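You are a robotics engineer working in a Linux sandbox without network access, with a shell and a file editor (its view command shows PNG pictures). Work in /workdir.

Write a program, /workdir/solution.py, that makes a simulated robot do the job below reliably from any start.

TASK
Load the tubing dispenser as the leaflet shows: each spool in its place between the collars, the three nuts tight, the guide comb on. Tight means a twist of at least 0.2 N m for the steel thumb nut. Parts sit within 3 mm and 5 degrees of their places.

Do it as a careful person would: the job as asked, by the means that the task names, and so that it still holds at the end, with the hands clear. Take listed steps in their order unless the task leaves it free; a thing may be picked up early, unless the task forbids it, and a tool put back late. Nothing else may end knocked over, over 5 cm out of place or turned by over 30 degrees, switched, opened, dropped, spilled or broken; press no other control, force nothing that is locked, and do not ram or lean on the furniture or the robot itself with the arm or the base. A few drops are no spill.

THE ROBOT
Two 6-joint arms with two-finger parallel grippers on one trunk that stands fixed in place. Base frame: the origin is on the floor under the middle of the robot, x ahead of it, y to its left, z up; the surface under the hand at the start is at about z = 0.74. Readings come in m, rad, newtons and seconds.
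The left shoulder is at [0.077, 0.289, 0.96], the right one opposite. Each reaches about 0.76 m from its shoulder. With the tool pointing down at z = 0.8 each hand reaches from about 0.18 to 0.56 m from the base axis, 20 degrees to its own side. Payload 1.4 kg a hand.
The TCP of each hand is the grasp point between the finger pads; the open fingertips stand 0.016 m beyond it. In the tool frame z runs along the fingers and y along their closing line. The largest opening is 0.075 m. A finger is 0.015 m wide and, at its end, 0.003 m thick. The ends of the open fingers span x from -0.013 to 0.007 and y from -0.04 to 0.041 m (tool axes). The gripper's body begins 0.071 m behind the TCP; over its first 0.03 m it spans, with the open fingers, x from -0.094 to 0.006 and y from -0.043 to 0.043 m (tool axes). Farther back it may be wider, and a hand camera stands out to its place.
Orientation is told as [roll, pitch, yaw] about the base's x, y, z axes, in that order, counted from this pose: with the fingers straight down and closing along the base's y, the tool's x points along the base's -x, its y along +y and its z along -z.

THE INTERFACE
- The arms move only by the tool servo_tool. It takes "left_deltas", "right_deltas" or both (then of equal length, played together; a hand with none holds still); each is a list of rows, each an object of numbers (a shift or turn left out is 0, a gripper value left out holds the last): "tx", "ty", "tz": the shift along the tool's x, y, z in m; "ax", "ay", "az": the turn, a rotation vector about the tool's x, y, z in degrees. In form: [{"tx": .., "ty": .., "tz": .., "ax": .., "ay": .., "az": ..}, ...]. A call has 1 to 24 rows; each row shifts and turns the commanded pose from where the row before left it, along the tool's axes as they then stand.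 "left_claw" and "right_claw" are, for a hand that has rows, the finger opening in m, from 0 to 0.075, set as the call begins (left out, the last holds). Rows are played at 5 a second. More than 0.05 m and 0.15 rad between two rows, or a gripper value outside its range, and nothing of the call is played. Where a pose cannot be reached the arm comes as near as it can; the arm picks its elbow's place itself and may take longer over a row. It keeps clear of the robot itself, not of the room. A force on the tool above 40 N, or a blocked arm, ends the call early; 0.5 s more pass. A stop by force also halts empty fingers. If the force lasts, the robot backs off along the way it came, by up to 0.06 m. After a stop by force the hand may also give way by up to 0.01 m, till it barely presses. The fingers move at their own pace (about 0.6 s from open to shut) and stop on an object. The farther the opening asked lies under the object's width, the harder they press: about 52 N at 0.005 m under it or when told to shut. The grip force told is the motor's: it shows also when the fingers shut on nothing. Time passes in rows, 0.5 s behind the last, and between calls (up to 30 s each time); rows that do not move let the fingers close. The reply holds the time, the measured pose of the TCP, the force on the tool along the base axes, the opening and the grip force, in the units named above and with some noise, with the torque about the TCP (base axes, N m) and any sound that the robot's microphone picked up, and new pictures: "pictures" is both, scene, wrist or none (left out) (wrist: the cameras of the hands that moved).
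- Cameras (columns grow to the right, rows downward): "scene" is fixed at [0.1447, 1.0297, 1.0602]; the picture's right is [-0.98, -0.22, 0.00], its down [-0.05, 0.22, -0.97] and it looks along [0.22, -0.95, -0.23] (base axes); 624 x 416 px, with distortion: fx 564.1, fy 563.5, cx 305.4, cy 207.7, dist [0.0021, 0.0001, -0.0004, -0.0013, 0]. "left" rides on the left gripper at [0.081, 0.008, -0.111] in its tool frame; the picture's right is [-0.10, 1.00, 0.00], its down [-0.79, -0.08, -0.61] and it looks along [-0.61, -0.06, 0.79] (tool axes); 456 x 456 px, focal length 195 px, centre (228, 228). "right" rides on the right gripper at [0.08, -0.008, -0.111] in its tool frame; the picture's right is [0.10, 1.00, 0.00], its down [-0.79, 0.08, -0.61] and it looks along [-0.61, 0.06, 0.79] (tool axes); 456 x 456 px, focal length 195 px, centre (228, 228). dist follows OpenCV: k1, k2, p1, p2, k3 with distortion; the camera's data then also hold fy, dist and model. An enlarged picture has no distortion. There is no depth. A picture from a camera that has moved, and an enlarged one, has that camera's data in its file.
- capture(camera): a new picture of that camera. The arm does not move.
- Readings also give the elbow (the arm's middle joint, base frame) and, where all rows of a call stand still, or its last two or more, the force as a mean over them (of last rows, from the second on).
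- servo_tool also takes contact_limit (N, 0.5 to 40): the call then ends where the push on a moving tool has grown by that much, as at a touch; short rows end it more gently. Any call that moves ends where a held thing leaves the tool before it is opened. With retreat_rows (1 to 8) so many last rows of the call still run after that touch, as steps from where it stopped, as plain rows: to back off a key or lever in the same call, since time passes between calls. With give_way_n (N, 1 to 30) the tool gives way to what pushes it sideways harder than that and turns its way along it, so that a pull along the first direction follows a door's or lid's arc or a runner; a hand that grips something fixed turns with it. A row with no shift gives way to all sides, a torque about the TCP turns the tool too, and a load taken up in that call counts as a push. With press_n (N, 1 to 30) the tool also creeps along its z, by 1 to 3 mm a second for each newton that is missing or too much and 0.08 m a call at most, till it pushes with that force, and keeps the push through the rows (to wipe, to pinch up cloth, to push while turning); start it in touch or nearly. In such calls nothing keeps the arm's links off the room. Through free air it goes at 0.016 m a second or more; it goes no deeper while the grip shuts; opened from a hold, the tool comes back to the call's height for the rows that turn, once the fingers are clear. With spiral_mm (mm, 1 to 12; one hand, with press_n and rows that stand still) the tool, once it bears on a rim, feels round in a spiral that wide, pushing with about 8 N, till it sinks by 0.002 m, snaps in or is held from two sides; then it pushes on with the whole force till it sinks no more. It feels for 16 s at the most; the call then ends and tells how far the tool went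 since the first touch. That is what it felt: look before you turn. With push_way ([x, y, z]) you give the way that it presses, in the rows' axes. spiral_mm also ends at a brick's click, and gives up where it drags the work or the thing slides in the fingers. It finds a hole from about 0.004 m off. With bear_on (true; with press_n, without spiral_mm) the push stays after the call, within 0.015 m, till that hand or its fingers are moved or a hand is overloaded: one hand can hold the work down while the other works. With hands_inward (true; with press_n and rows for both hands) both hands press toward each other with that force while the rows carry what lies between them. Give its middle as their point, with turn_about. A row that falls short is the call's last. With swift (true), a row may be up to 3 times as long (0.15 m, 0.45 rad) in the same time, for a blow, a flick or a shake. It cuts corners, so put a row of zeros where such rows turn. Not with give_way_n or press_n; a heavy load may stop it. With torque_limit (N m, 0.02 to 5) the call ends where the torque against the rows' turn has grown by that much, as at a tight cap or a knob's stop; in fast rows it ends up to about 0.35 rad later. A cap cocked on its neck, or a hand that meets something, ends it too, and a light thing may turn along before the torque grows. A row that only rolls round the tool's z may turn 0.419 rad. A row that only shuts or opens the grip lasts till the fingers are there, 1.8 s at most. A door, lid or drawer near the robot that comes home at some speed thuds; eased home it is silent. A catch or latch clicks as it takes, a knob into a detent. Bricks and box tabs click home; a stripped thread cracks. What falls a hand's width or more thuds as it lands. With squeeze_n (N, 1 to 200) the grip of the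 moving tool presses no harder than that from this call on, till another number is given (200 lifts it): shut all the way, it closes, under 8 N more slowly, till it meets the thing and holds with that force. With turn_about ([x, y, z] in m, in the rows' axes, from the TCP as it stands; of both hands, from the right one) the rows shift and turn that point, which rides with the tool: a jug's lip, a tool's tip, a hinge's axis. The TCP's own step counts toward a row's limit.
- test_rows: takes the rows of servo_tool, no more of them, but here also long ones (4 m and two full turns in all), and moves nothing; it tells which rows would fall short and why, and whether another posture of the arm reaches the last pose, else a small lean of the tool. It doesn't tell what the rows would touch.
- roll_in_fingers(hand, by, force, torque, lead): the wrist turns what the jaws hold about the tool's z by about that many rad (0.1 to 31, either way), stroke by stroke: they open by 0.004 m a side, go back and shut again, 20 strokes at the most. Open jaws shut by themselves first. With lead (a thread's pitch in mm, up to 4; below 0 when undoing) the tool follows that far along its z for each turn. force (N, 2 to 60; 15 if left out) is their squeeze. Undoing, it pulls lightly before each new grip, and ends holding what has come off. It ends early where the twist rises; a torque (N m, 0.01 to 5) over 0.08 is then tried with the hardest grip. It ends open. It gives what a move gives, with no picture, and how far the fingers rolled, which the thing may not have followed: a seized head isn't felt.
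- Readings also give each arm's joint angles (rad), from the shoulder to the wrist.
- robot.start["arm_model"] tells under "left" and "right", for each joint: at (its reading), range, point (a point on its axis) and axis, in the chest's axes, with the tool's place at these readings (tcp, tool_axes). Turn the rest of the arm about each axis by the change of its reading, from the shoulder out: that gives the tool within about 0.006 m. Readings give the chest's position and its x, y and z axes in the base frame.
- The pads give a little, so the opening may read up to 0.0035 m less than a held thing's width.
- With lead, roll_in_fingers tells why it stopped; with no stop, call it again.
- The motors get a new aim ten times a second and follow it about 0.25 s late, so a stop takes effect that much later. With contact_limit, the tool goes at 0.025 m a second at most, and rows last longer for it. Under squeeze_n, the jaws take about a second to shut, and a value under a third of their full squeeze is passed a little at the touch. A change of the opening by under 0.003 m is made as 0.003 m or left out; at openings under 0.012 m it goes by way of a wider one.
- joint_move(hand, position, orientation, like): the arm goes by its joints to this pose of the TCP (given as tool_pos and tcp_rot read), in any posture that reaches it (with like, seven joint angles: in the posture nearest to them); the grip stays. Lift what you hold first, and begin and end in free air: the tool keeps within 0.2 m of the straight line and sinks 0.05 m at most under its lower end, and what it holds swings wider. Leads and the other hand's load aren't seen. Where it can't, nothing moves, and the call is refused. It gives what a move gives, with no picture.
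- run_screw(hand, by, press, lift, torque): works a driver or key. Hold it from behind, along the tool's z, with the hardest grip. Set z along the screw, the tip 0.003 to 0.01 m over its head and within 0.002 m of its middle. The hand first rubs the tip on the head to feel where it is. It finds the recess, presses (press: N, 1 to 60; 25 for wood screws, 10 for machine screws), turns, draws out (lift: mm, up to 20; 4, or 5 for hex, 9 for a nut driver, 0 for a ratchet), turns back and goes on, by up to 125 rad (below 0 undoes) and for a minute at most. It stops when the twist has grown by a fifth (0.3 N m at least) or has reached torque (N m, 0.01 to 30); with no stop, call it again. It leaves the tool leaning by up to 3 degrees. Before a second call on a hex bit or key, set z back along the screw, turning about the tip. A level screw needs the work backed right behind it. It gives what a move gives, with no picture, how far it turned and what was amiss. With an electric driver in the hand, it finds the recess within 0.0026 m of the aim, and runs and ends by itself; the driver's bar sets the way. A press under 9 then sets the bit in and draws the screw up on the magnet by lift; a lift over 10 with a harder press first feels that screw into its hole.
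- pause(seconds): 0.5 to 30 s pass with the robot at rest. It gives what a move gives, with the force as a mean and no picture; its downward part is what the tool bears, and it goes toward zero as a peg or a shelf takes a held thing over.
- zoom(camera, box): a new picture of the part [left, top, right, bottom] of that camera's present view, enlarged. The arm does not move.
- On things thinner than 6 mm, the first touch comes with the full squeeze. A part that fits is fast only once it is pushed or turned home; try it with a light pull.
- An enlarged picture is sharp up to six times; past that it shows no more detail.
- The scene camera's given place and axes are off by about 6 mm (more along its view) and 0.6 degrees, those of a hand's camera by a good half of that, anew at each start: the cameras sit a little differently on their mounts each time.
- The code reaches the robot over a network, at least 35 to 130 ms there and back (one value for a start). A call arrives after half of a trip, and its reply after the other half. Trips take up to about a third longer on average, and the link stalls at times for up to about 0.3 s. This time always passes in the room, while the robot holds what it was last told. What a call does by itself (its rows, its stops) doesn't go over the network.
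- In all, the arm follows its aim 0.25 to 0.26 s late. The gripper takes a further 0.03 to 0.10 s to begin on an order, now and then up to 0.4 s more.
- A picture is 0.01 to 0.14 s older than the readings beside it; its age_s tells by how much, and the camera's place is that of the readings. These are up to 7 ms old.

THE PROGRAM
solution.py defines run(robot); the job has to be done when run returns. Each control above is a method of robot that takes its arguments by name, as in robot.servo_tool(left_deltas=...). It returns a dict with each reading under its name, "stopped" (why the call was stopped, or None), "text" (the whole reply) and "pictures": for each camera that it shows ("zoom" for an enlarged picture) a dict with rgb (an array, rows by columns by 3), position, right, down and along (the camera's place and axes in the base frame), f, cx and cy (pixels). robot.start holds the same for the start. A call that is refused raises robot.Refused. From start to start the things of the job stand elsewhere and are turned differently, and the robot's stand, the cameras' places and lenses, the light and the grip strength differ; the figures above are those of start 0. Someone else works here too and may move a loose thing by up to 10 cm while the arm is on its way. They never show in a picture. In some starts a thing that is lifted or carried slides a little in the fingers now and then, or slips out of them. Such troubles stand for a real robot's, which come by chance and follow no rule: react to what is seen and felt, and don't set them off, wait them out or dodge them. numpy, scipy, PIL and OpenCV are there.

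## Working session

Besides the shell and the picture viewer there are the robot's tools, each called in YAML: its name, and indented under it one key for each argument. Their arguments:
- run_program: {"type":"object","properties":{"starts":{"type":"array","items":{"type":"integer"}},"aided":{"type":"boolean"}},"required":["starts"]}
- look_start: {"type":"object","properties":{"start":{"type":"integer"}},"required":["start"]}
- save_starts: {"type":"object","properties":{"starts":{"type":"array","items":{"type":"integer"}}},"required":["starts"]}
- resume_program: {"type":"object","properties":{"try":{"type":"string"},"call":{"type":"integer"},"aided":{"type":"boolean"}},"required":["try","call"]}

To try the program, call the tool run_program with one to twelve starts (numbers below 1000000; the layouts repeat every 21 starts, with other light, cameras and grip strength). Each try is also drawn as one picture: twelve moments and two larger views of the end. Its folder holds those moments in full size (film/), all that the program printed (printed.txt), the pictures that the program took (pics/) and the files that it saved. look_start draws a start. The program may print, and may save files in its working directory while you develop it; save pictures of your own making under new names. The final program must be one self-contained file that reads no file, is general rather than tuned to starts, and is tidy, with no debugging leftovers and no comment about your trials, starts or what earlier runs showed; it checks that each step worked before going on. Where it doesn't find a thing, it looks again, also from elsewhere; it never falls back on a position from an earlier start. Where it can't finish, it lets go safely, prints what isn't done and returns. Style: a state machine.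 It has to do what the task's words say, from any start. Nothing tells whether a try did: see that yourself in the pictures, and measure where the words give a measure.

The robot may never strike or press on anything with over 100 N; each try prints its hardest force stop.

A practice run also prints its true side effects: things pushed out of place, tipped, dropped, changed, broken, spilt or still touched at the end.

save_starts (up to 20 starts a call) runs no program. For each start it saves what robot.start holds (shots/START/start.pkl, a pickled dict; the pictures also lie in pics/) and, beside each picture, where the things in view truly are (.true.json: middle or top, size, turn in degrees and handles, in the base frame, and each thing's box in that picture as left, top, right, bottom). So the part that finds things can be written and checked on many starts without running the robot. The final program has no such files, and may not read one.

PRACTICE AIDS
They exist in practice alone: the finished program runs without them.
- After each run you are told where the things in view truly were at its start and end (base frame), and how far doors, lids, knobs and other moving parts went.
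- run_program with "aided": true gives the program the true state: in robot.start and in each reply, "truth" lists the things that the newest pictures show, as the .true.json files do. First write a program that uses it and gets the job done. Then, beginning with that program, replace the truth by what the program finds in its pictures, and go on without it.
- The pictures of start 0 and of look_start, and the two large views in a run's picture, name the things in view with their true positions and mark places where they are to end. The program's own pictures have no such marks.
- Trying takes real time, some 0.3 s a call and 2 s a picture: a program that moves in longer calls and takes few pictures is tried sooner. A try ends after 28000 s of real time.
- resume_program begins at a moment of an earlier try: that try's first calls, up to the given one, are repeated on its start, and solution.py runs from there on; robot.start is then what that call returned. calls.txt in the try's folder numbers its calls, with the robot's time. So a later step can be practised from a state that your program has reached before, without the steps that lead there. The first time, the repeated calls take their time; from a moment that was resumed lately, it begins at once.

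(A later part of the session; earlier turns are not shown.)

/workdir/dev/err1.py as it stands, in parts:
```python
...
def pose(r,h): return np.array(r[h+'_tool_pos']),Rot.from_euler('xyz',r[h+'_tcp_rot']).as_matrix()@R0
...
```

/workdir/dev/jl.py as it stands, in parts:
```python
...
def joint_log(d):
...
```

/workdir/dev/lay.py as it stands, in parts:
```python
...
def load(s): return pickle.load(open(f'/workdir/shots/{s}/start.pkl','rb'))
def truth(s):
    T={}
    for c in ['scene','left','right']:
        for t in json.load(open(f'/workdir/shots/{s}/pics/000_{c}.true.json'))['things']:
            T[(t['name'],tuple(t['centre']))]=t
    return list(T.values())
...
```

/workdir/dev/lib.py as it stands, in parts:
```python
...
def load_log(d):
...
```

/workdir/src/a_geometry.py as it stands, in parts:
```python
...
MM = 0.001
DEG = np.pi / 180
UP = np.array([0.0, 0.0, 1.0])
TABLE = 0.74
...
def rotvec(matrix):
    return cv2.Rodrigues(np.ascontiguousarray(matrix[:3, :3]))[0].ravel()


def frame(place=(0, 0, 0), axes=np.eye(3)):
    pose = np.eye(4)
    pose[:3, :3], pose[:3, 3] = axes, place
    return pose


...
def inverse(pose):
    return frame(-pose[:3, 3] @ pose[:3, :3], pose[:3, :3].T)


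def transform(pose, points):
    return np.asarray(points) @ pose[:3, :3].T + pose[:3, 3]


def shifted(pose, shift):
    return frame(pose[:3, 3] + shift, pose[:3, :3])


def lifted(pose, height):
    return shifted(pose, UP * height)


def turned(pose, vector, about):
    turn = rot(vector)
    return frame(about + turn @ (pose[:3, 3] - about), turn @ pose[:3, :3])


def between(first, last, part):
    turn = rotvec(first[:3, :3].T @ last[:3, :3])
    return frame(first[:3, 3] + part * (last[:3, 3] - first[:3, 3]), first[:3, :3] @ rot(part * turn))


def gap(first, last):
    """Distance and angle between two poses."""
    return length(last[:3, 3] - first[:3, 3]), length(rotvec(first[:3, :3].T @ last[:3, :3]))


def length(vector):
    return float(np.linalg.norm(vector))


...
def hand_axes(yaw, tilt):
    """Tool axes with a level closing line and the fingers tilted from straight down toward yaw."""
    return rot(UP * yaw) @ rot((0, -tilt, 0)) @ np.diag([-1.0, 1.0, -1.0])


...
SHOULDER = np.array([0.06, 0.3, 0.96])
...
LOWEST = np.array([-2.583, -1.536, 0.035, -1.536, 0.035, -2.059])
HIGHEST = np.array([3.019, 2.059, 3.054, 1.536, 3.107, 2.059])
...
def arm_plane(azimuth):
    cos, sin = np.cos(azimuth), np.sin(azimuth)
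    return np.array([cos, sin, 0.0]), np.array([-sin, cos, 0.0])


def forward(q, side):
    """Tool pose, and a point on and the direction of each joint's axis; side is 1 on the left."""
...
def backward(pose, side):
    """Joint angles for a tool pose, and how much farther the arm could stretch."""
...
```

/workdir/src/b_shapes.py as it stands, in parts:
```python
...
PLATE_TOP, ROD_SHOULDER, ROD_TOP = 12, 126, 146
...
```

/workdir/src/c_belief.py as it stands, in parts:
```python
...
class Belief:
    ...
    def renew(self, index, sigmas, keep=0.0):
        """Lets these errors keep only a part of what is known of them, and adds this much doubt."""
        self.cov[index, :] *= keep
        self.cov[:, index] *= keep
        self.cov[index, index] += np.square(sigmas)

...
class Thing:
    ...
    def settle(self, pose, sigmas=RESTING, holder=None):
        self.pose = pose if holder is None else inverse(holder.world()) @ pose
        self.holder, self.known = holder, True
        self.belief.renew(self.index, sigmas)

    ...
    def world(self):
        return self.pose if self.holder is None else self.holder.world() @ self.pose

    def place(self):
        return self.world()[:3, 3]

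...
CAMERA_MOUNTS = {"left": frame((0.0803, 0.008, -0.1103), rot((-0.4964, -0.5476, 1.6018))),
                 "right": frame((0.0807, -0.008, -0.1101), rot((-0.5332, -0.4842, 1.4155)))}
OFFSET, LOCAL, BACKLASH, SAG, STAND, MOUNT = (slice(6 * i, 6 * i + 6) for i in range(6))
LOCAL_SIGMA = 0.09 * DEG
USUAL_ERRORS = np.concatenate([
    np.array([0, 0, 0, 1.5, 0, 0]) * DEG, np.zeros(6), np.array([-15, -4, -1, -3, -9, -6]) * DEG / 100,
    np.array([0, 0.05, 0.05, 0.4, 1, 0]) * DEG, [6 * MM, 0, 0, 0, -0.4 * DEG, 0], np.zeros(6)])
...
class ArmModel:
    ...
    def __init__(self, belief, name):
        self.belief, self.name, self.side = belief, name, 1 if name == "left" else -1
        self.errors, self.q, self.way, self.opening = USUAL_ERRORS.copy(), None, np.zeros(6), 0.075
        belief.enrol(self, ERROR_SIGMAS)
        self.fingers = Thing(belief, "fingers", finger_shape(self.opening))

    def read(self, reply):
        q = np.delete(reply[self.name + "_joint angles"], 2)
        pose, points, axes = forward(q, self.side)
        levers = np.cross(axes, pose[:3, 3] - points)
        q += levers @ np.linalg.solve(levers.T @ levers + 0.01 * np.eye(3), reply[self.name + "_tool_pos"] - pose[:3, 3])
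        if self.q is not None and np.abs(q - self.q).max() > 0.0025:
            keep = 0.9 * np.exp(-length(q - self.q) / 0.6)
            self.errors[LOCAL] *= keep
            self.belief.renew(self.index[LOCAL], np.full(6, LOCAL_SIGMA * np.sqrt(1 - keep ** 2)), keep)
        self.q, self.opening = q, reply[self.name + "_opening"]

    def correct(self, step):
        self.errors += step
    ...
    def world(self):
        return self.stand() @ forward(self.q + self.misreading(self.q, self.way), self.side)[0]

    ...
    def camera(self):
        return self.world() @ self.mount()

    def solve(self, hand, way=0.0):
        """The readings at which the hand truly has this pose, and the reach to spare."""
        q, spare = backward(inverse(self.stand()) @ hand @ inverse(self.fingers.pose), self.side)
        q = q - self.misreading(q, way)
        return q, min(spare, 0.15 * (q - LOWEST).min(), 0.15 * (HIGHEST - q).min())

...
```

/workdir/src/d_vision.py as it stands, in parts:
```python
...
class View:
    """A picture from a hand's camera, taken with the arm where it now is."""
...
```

View /workdir/tmp/s_8.png

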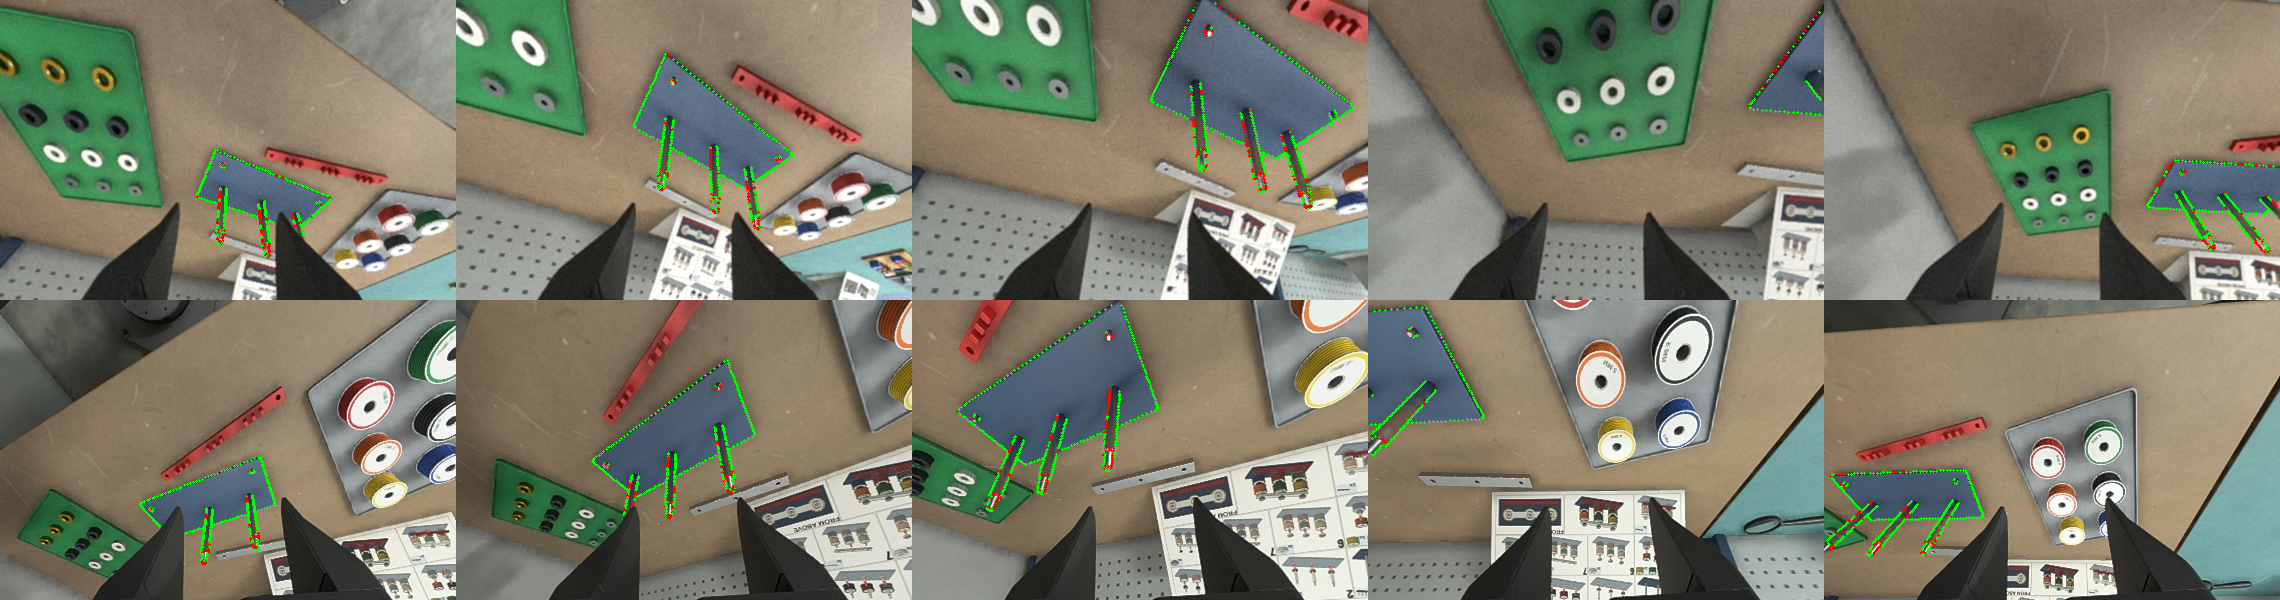

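View /workdir/runs/012_start13/film.png

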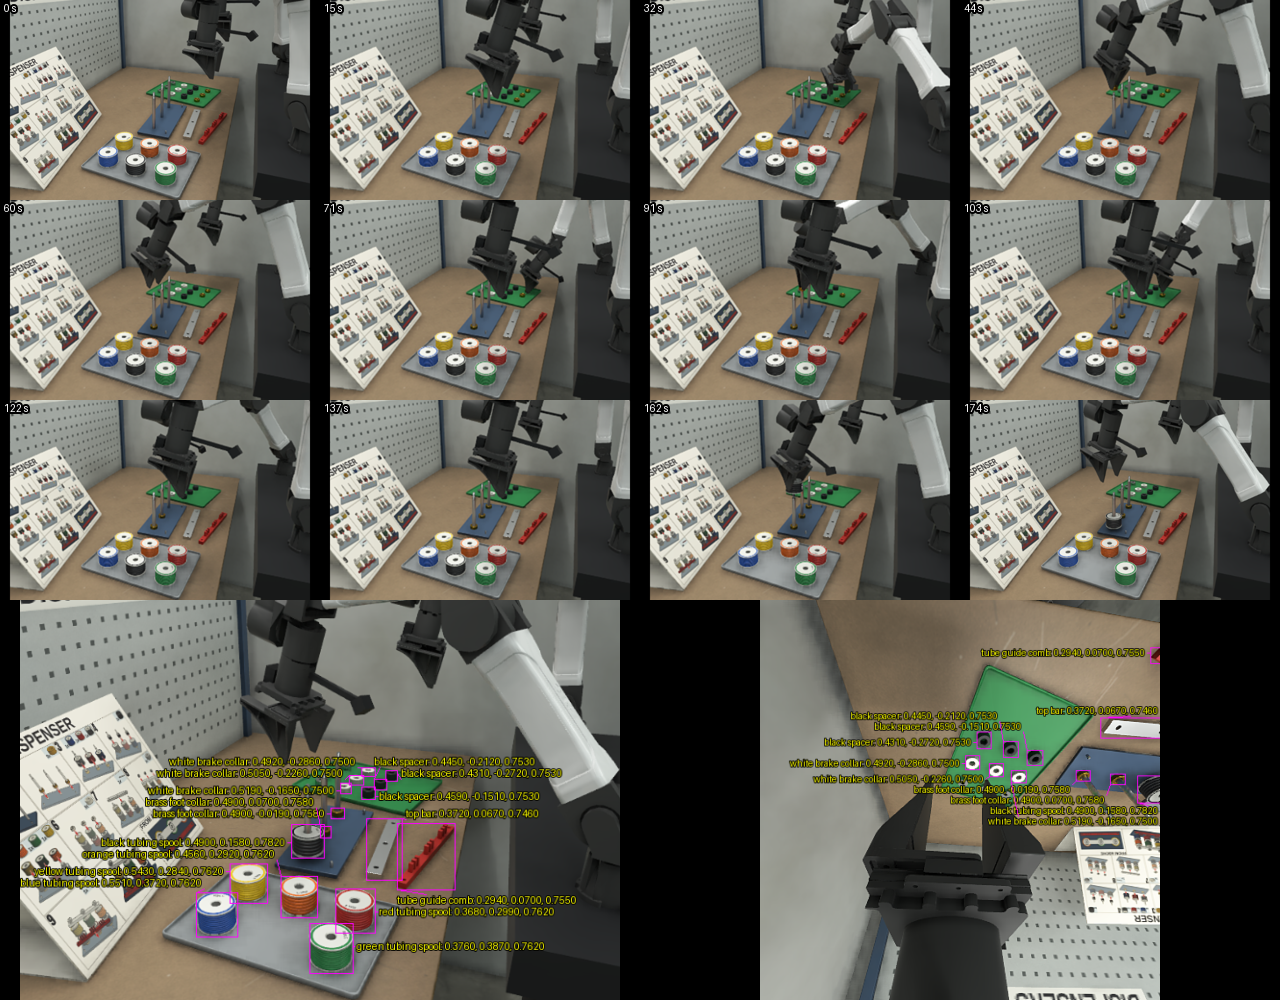

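```bash
cd /workdir; cat dev/t3.py dev/t4.py dev/jl.py; python3 -c "
import pickle
b=pickle.load(open('tmp/bases.pkl','rb'))
for k,v in b.items(): print(k,' '.join('%.3f'%x for x in v))
"; python3 - <<'E'
import sys; sys.path.insert(0,'/workdir/dev')
from lay import *
for t in truth(8): print(t)
E
```

```text
# offline: discover() on recorded surveys; saves the benches for planner tests
import sys; sys.path.insert(0,'/workdir/dev')
from lib import *
class Fake:
    def __init__(s,st): s.start=dict(st); s.start['pictures']={k:with_rgb(p) for k,p in st['pictures'].items()}
def bench_of(d,verbose=True):
    log,notes=load_log(d); b=Bench(Fake(log[0][2])); arms={a.name:a for a in b.arms}
    for i,h,q,way in notes:
        a=arms[h]; a.read(log[i-1][2]); a.way=way; v=View(a,with_rgb(log[i][2]['pictures'][h])); t0=time.time()
        before=set(b.known()); b.discover(v); after=set(b.known())
        if verbose: print(' ',h[0],'+%d'%len(after-before),['-'+t.kind for t in before-after] or '','%.1fs'%(time.time()-t0),end=';')
    return b,log
if __name__=='__main__':
  for d in sys.argv[1:]:
    b,log=bench_of(d)
    print('\n',d,'missing',[(t.kind,t.colour) for t in b.missing()])
    T={}
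    for n,kw,r in log:
        for t in (r.get('truth') or []) if isinstance(r,dict) else []: T[(t['name'],tuple(t['centre']))]=t
    T=list(T.values()); out=[]
    for p in b.parts:
        if not p.known: continue
        t=min(T,key=lambda t:np.linalg.norm(np.array(t['centre'][:2])-p.place()[:2])); e=np.linalg.norm(np.array(t['centre'][:2])-p.place()[:2])
        ok=kind_of(t['name'])==p.kind and (p.colour is None or p.colour in t['name']) and e<0.03
        if not ok or abs(p.place()[2]-(.744 if p.shape.round else .74))>.001: out.append((p.kind,p.colour,p.place().round(3).tolist()))
    print('  unmatched',out)
import sys; sys.path.insert(0,'/workdir/dev')
import lib, t3
from lib import *
orig=lib.spool_colour
def sc(view,pose,others):
    toward = transform(inverse(pose), view.arm.camera()[:3, 3])
    angles, heights = np.meshgrid(np.arctan2(toward[1], toward[0]) + np.linspace(-0.9, 0.9, 9), np.linspace(12, 28, 5))
    points = transform(pose, np.dstack([26.5 * np.cos(angles), 26.5 * np.sin(angles), heights]).reshape(-1, 3) * MM)
    pixels = view.project(points)[0]; pixels = pixels[view.shows(points, pixels, others)]
    r=orig(view,pose,others)
    if len(pixels)>=12:
        m=np.median(sample(view.rgb, pixels), axis=0)[None]; L.append((r,m.ravel(),hue_saturation_value(m).ravel(),pose[:2,3]))
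    return r
lib.spool_colour=sc
for d in sys.argv[1:]:
    L=[]; b,log=t3.bench_of(d,False); print(d,[(t.kind,t.colour) for t in b.missing()])
    for l in L:
        if l[0] in ('black',None,'green'): print('   ',*l)
import sys; sys.path.insert(0,'/workdir/dev')
from lib import *
def joint_log(d):
    log,_=load_log(d); out={'left':[],'right':[]}
    B=Belief(); A={h:ArmModel(B,h) for h in out}; cmd={}
    for h,a in A.items(): a.read(log[0][2]); cmd[h]=forward(a.q,a.side)[0]; out[h].append((0,a.q.copy(),a.q.copy(),0))
    for i,(n,kw,r) in enumerate(log):
        for h,a in A.items():
            if n=='servo_tool' and h+'_deltas' in kw and isinstance(r,dict):
                for row in kw[h+'_deltas']:
                    cmd[h]=cmd[h]@frame([row.get(k,0) for k in ('tx','ty','tz')],rot(np.array([row.get(k,0) for k in ('ax','ay','az')])*DEG))
                a.read(r); out[h].append((i,backward(cmd[h],a.side)[0],a.q.copy(),len(kw[h+'_deltas'])))
    return out
if __name__=='__main__':
    o=joint_log('/workdir/runs/'+sys.argv[1])[sys.argv[2]]; lo,hi=int(sys.argv[3]),int(sys.argv[4])
    np.set_printoptions(precision=1,floatmode='fixed',formatter={'float':lambda x:'%6.1f'%x})
    for p,c in zip(o,o[1:]):
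        if lo<=c[0]<=hi: print('%3d %2d'%(c[0],c[3]),'daim',np.clip((c[1]-p[1])*1e3,-999,999),'dq',np.clip((c[2]-p[2])*1e3,-999,999),'lag',(c[1]-c[2])*1e3)
0 0.372 0.082 0.000 0.190 0.103
1 0.442 0.072 0.000 0.236 0.062
2 0.534 0.054 0.000 0.429 0.077
3 0.414 0.196 -0.955 0.222 0.124
4 0.422 0.026 0.000 0.283 0.008
5 0.522 0.049 0.000 0.342 0.014
6 0.470 0.137 -0.699 0.281 0.117
7 0.393 -0.104 -90.000 0.215 0.005
8 0.472 0.028 0.000 0.368 0.089
9 0.517 0.108 0.000 0.330 0.061
10 0.427 0.046 0.000 0.253 0.128
11 0.516 0.044 0.000 0.319 0.084
12 0.482 0.071 0.682 0.286 0.072
13 0.482 0.079 0.000 0.297 0.082
14 0.528 0.084 0.000 0.356 0.083
15 0.384 0.149 0.000 0.201 0.053
16 0.578 -0.012 0.000 0.419 0.008
17 0.485 0.015 0.868 0.298 0.054
18 0.530 0.026 0.000 0.356 0.059
19 0.477 0.187 0.000 0.294 0.122
{'name': 'brass foot collar', 'centre': [0.389, -0.282, 0.75], 'size': [0.026, 0.026, 0.012], 'yaw': -74.0, 'tilt': 0, 'foot_top_z': [0.744, 0.756], 'box': [199, 166, 213, 181]}
{'name': 'brass foot collar', 'centre': [0.407, -0.341, 0.75], 'size': [0.026, 0.026, 0.012], 'yaw': -74.0, 'tilt': 0, 'foot_top_z': [0.744, 0.756], 'box': [169, 173, 183, 187]}
{'name': 'brass foot collar', 'centre': [0.424, -0.401, 0.75], 'size': [0.026, 0.026, 0.012], 'yaw': -74.0, 'tilt': 0, 'foot_top_z': [0.744, 0.756], 'box': [141, 179, 155, 193]}
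{'name': 'black tubing spool', 'centre': [0.465, 0.411, 0.762], 'size': [0.056, 0.056, 0.036], 'yaw': -6.0, 'tilt': 0, 'foot_top_z': [0.744, 0.78]}
{'name': 'red tubing spool', 'centre': [0.401, 0.304, 0.762], 'size': [0.056, 0.056, 0.036], 'yaw': -166.0, 'tilt': 0, 'foot_top_z': [0.744, 0.78]}
{'name': 'blue tubing spool', 'centre': [0.55, 0.432, 0.762], 'size': [0.056, 0.056, 0.036], 'yaw': 34.0, 'tilt': 0, 'foot_top_z': [0.744, 0.78]}
{'name': 'black spacer', 'centre': [0.449, -0.264, 0.753], 'size': [0.028, 0.028, 0.018], 'yaw': -74.0, 'tilt': 0, 'foot_top_z': [0.744, 0.762], 'box': [207, 193, 220, 209]}
{'name': 'black spacer', 'centre': [0.466, -0.324, 0.753], 'size': [0.028, 0.028, 0.018], 'yaw': -74.0, 'tilt': 0, 'foot_top_z': [0.744, 0.762], 'box': [180, 199, 193, 214]}
{'name': 'black spacer', 'centre': [0.483, -0.384, 0.753], 'size': [0.028, 0.028, 0.018], 'yaw': -74.0, 'tilt': 0, 'foot_top_z': [0.744, 0.762], 'box': [153, 204, 168, 218]}
{'name': 'yellow tubing spool', 'centre': [0.571, 0.347, 0.762], 'size': [0.056, 0.056, 0.036], 'yaw': -86.0, 'tilt': 0, 'foot_top_z': [0.744, 0.78], 'box': [427, 244, 456, 269]}
{'name': 'green tubing spool', 'centre': [0.379, 0.389, 0.762], 'size': [0.056, 0.056, 0.036], 'yaw': -46.0, 'tilt': 0, 'foot_top_z': [0.744, 0.78]}
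{'name': 'orange tubing spool', 'centre': [0.486, 0.325, 0.762], 'size': [0.056, 0.056, 0.036], 'yaw': -126.0, 'tilt': 0, 'foot_top_z': [0.744, 0.78], 'box': [443, 220, 456, 242]}
{'name': 'white brake collar', 'centre': [0.508, -0.247, 0.75], 'size': [0.032, 0.032, 0.012], 'yaw': -74.0, 'tilt': 0, 'foot_top_z': [0.744, 0.756], 'box': [214, 216, 227, 229]}
{'name': 'white brake collar', 'centre': [0.526, -0.307, 0.75], 'size': [0.032, 0.032, 0.012], 'yaw': -74.0, 'tilt': 0, 'foot_top_z': [0.744, 0.756], 'box': [189, 220, 203, 233]}
{'name': 'white brake collar', 'centre': [0.543, -0.366, 0.75], 'size': [0.032, 0.032, 0.012], 'yaw': -74.0, 'tilt': 0, 'foot_top_z': [0.744, 0.756]}
{'name': 'top bar', 'centre': [0.658, 0.07, 0.746], 'size': [0.216, 0.026, 0.012], 'yaw': 86.0, 'tilt': 0, 'foot_top_z': [0.74, 0.752], 'box': [330, 264, 365, 276]}
```

```bash
cd /workdir; cat > tmp/k.py <<'E'
import sys; sys.path.insert(0,'/workdir/dev')
from jl import *
for run in ('012_start13','013_start13'):
  d='/workdir/runs/'+run; log,_=load_log(d); o=joint_log(d)
  for h,side in (('left',1),('right',-1)):
    L=[];T=[]
    for i,aim,q,n in o[h][1:]:
        r=log[i][2]; pose,pts,ax=forward(q,side)
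        F=np.array(r[h+'_force']); M=np.array(r[h+'_moment'])
        T.append(np.cross(ax,pose[:3,3]-pts)@F+ax@M); L.append(aim-q)
    L=np.array(L);T=np.array(T)
    if len(L)<20: continue
    print(run,h,len(L))
    for j in range(6):
        A=np.stack([L[:,j],np.ones(len(L))],1); c=np.linalg.lstsq(A,T[:,j],rcond=None)[0]
        print('  j',j,'K %.1f off %.3f  res %.3f  std T %.3f'%(c[0],c[1],np.std(A@c-T[:,j]),T[:,j].std()))
log,_=load_log('/workdir/runs/012_start13')
print(log[24][2]['text'])
print([ (i,n) for i,(n,k,r) in enumerate(log)][:3])
E
python3 tmp/k.py
```

```text
012_start13 left 54
  j 0 K -20.6 off 0.029  res 0.267  std T 0.281
  j 1 K -8.9 off 0.058  res 0.447  std T 0.470
  j 2 K -45.6 off 0.123  res 0.502  std T 0.652
  j 3 K -0.9 off 0.028  res 0.453  std T 0.454
  j 4 K 0.2 off -0.006  res 0.112  std T 0.112
  j 5 K -3.3 off 0.008  res 0.035  std T 0.040
012_start13 right 53
  j 0 K -23.1 off -0.032  res 0.266  std T 0.277
  j 1 K -6.8 off 0.130  res 0.591  std T 0.602
  j 2 K -44.5 off 0.015  res 0.681  std T 0.856
  j 3 K 11.5 off 0.107  res 0.596  std T 0.609
  j 4 K -0.6 off 0.018  res 0.093  std T 0.094
  j 5 K -3.0 off -0.002  res 0.030  std T 0.031
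013_start13 right 87
  j 0 K -25.5 off -0.012  res 0.234  std T 0.249
  j 1 K 10.0 off 0.138  res 0.325  std T 0.354
  j 2 K -55.0 off 0.102  res 0.446  std T 0.709
  j 3 K 51.5 off 0.144  res 0.313  std T 0.505
  j 4 K 0.8 off -0.010  res 0.081  std T 0.081
  j 5 K -2.1 off -0.002  res 0.032  std T 0.033
clock: 36.7
left_tool_pos: [0.3986, -0.1199, 0.7574]
left_tcp_rot: [-0.059, -0.382, -0.807]
left_force: [-3.3, 2.5, -0.2]
left_mean force: [-3.15, 3.34, 0.54]
left_moment: [0.03, 0.0, 0.0]
left_opening: 0.0247
left_grip_force: 42.0
left_joint angles: [0.878, 1.082, 0.0, 1.082, 0.592, 1.539, 0.066]
left_elbow: [0.2221, 0.1049, 1.0841]
right_tool_pos: [0.3627, -0.3287, 0.976]
right_tcp_rot: [0.026, -0.225, -0.033]
right_force: [1.6, 0.3, -0.2]
right_mean force: [1.47, 0.07, 0.22]
right_moment: [0.03, -0.01, 0.0]
right_opening: 0.0751
right_grip_force: 0.1
right_joint angles: [-0.108, 0.082, 0.0, 1.74, 1.096, 1.527, -0.073]
right_elbow: [0.101, -0.3041, 1.2231]
left joints allow a turn about the tool's z of: [2.094, -1.92]
chest position: [0.0001, -0.0001, 0.9601]
chest axes: [[1.0, 0.0, 0.0], [0.0, 1.0, 0.0], [0.0, 0.0, 1.0]]
[(0, 'start'), (1, 'servo_tool'), (2, 'servo_tool')]
```

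```bash
cd /workdir; cp -r src tmp/src_012; cat > src/e_motion.py <<'E'
# ---------------------------------------------------------------- moving an arm

class Trouble(Exception):
    """A step went wrong; the state machine decides how to go on."""


ROW_SHIFT, ROW_TURN, CALL_ROWS = 0.048, 0.145, 24
SAFE_HEIGHT = TABLE + (ROD_TOP + 50) * MM
USUAL_LAGS = np.array([[-5, -18, -9, -14, -8, -8], [5, 14, 17, 7, 8, 8]]) * 0.001
STIFFNESS = np.array([80, 80, 80, 40, 10, 10])


def paces(first, last, shift, turn=0.1):
    """For each row, the part of the way from first to last that is done; it begins and ends slowly."""
    distance, angle = gap(first, last)
    count = int(np.ceil(max(distance / shift, angle / turn))) + 2
    pace = np.minimum(np.minimum(np.arange(count) + 1.0, np.arange(count, 0, -1) - 0.5) / 2.5, 1) ** 1.5
    return np.cumsum(pace) / pace.sum()


class Arm(ArmModel):
    """Moves a hand to true poses. The aim, the joint angles commanded, leads by the lag of friction and load."""

    def __init__(self, robot, belief, name):
        super().__init__(belief, name)
        self.robot, self.lags, self.weight = robot, USUAL_LAGS.copy(), 0.0
        self.read(robot.start)
        self.aim = self.q.copy()
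        self.fingers.settle(self.world(), [0.5 * MM] * 3 + [0.2 * DEG] * 3, self)

    def play(self, aims, opening=None, **options):
        """Takes the aim through these joint angles, in one row each unless that is too far."""
        rows = []
        for goal in np.clip(aims, LOWEST + (0, 0, 0.3, 0, 0, 0), HIGHEST):
            distance, angle = gap(forward(self.aim, self.side)[0], forward(goal, self.side)[0])
            for parts in range(int(1.05 * max(distance / ROW_SHIFT, angle / ROW_TURN)) + 1, 0, -1):
                after = self.aim + (goal - self.aim) / parts
                step = inverse(forward(self.aim, self.side)[0]) @ forward(after, self.side)[0]
                values = [*step[:3, 3], *rotvec(step) / DEG]
                rows.append({key: float(value) for key, value in zip(("tx", "ty", "tz", "ax", "ay", "az"), values)})
                self.aim = after
        if opening is not None:
            options[self.name + "_claw"] = float(np.clip(opening, 0, 0.075))
        for first in range(0, len(rows), CALL_ROWS):
            self.read(self.robot.servo_tool(**{self.name + "_deltas": rows[first:first + CALL_ROWS]}, **options))
            if self.reply["stopped"]:
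                self.aim = self.q.copy()
                raise Trouble(f"the {self.name} arm was stopped: {self.reply['stopped']}")

    def grip(self, opening, **options):
        self.play([self.aim], opening, **options)

    def reset_aim(self):
        """Makes the commanded pose known again after a stop."""
        self.read(self.robot.joint_move(hand=self.name, position=self.reply[self.name + "_tool_pos"],
                                        orientation=self.reply[self.name + "_tcp_rot"],
                                        like=self.reply[self.name + "_joint angles"]))
        self.aim = self.q.copy()

    def yielding(self, q, force):
        """How far the aim must lead the joints for the hand to exert this force."""
        pose, points, axes = forward(q, self.side)
        return np.cross(axes, pose[:3, 3] - points) @ force / STIFFNESS

    def follow(self, poses, free=True, wait=0, **options):
        """Takes the hand through the poses; free says that nothing is touched, so that the lags can be learnt."""
        q, way, travel = self.q.copy(), self.way.copy(), np.zeros(6)
        lead = np.clip(self.aim - q - self.yielding(q, self.weight * UP), *(1.3 * self.lags))
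        aims = [self.aim] * wait
        for pose in poses:
            step = self.solve(pose, way)[0] - q
            step *= np.abs(step) > 0.0005
            travel = np.where(step * travel < 0, 0, travel) + step
            way, q = np.clip(way + step / 0.003, -1, 1), q + step
            lead = np.select([step < 0, step > 0], self.lags, lead)
            aims.append(q + lead + self.yielding(q, self.weight * UP))
        self.play(aims, **options)
        for joint in np.flatnonzero(np.abs(travel) > 0.008):
            self.way[joint] = np.sign(travel[joint])
            if free:
                self.lags[int(travel[joint] > 0), joint] += 0.3 * np.clip(q[joint] - self.q[joint], -0.01, 0.01)

    def move(self, goal, shift=0.03, **options):
        start = self.hand()
        self.follow([between(start, goal, part) for part in paces(start, goal, shift)], **options)

    def nudge(self, *steps, about=None, **options):
        """Moves the aim as it is: each step is a shift and a turn about the upright, counted from now."""
        aimed = forward(self.aim, self.side)[0]
        about = aimed[:3, 3] + (0 if about is None else about - self.hand()[:3, 3])
        self.play([backward(shifted(turned(aimed, UP * step[3], about), step[:3]), self.side)[0]
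                   for step in np.array(steps)], **options)

    def sink(self, depth, **options):
        self.nudge(*[(0, 0, -depth * part, 0) for part in paces(frame(), frame(UP * depth), 0.007)], **options)

    def reach(self, goal, within):
        """Corrects the place of the hand till it is this near the goal sideways."""
        if abs(goal[2, 3] - self.hand()[2, 3]) > 2 * MM:
            self.follow([goal])
        for _ in range(4):
            miss = (goal - self.hand())[:2, 3]
            if length(miss) < within:
                break
            self.nudge((*miss, 0, 0))

    def route(self, *stops):
        """Poses on a way through these stops on which the joints turn evenly."""
        poses = []
        for first, last in zip(stops, stops[1:]):
            start, end = (backward(pose, self.side)[0] for pose in (first, last))
            poses += [forward(start + part * (end - start), self.side)[0] for part in paces(first, last, 0.036)]
        return poses

    def raised(self, hand):
        """A pose over this one at a height that clears the rods, drawn in as far as the reach asks."""
        hand = lifted(hand, max(SAFE_HEIGHT - hand[2, 3], 0.02))
        inward = -arm_plane(self.bearing(hand[:3, 3]))[0]
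        return next((pose for back in np.arange(0, 0.2, 0.01) for pose in [shifted(hand, back * inward)]
                     if self.solve(pose)[1] > 8 * MM), hand)

    def look(self, points=None, margin=10):
        """A picture; given points, it is enlarged to a square round them."""
        if points is None:
            return View(self, self.robot.capture(camera=self.name)["pictures"][self.name])
        whole = self.robot.start["pictures"][self.name]
        local = transform(inverse(self.camera()), points)
        size = len(whole["rgb"])
        pixels = ((whole["cx"], whole["cy"]) + whole["f"] * local[:, :2] / local[:, 2:].clip(0.02)).clip(0, size)
        side = int(np.clip(np.ptp(pixels, axis=0).max() + 2 * margin, size / 6, size))
        left, top = (int(value) for value in np.clip((pixels.min(0) + pixels.max(0) - side) / 2, 0, size - side))
        return View(self, self.robot.zoom(camera=self.name, box=[left, top, left + side, top + side])["pictures"]["zoom"])

    def gaze(self, target, distance, yaw, tilt):
        """The hand's pose that puts the target this far off in the part of the picture clear of the fingers."""
        axes = hand_axes(yaw, tilt)
        sight = np.array([-0.13, 0, 0.99])
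        return frame(target - axes @ (distance * sight + CAMERA_MOUNTS[self.name][:3, 3]), axes)

    def bearing(self, place):
        return np.arctan2(place[1] - self.side * SHOULDER[1], place[0] - SHOULDER[0])


E
python3 - <<'E'
import re
p='/workdir/src/c_belief.py'; s=open(p).read()
s=s.replace("""            self.belief.renew(self.index[LOCAL], np.full(6, LOCAL_SIGMA * np.sqrt(1 - keep ** 2)), keep)
        self.q, self.opening = q, reply[self.name + "_opening"]
""","""            self.belief.renew(self.index[LOCAL], np.full(6, LOCAL_SIGMA * np.sqrt(1 - keep ** 2)), keep)
            self.way = np.clip(self.way + (q - self.q) / 0.003, -1, 1)
        self.q, self.opening, self.reply = q, reply[self.name + "_opening"], reply
""")
s=s.replace("""        self.errors, self.q, self.way, self.opening = USUAL_ERRORS.copy(), None, np.zeros(6), 0.075
""","""        self.errors, self.way = USUAL_ERRORS.copy(), np.zeros(6)
        self.q, self.opening, self.reply = None, 0.075, None
""")
open(p,'w').write(s)
E
cat > tmp/sw.py <<'E'
import sys; sys.path.insert(0,'/workdir/dev')
from lib import *
E
grep -n "Trouble" src/*.py | head -5
```

```text
src/e_motion.py:3:class Trouble(Exception):
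src/e_motion.py:48:                raise Trouble(f"the {self.name} arm was stopped: {self.reply['stopped']}")
src/f_bench.py:3:class Trouble(Exception):
src/f_bench.py:121:                    raise Trouble("the arm was stopped on its way")
src/f_bench.py:123:        raise Trouble("no clear way for the arm")
```

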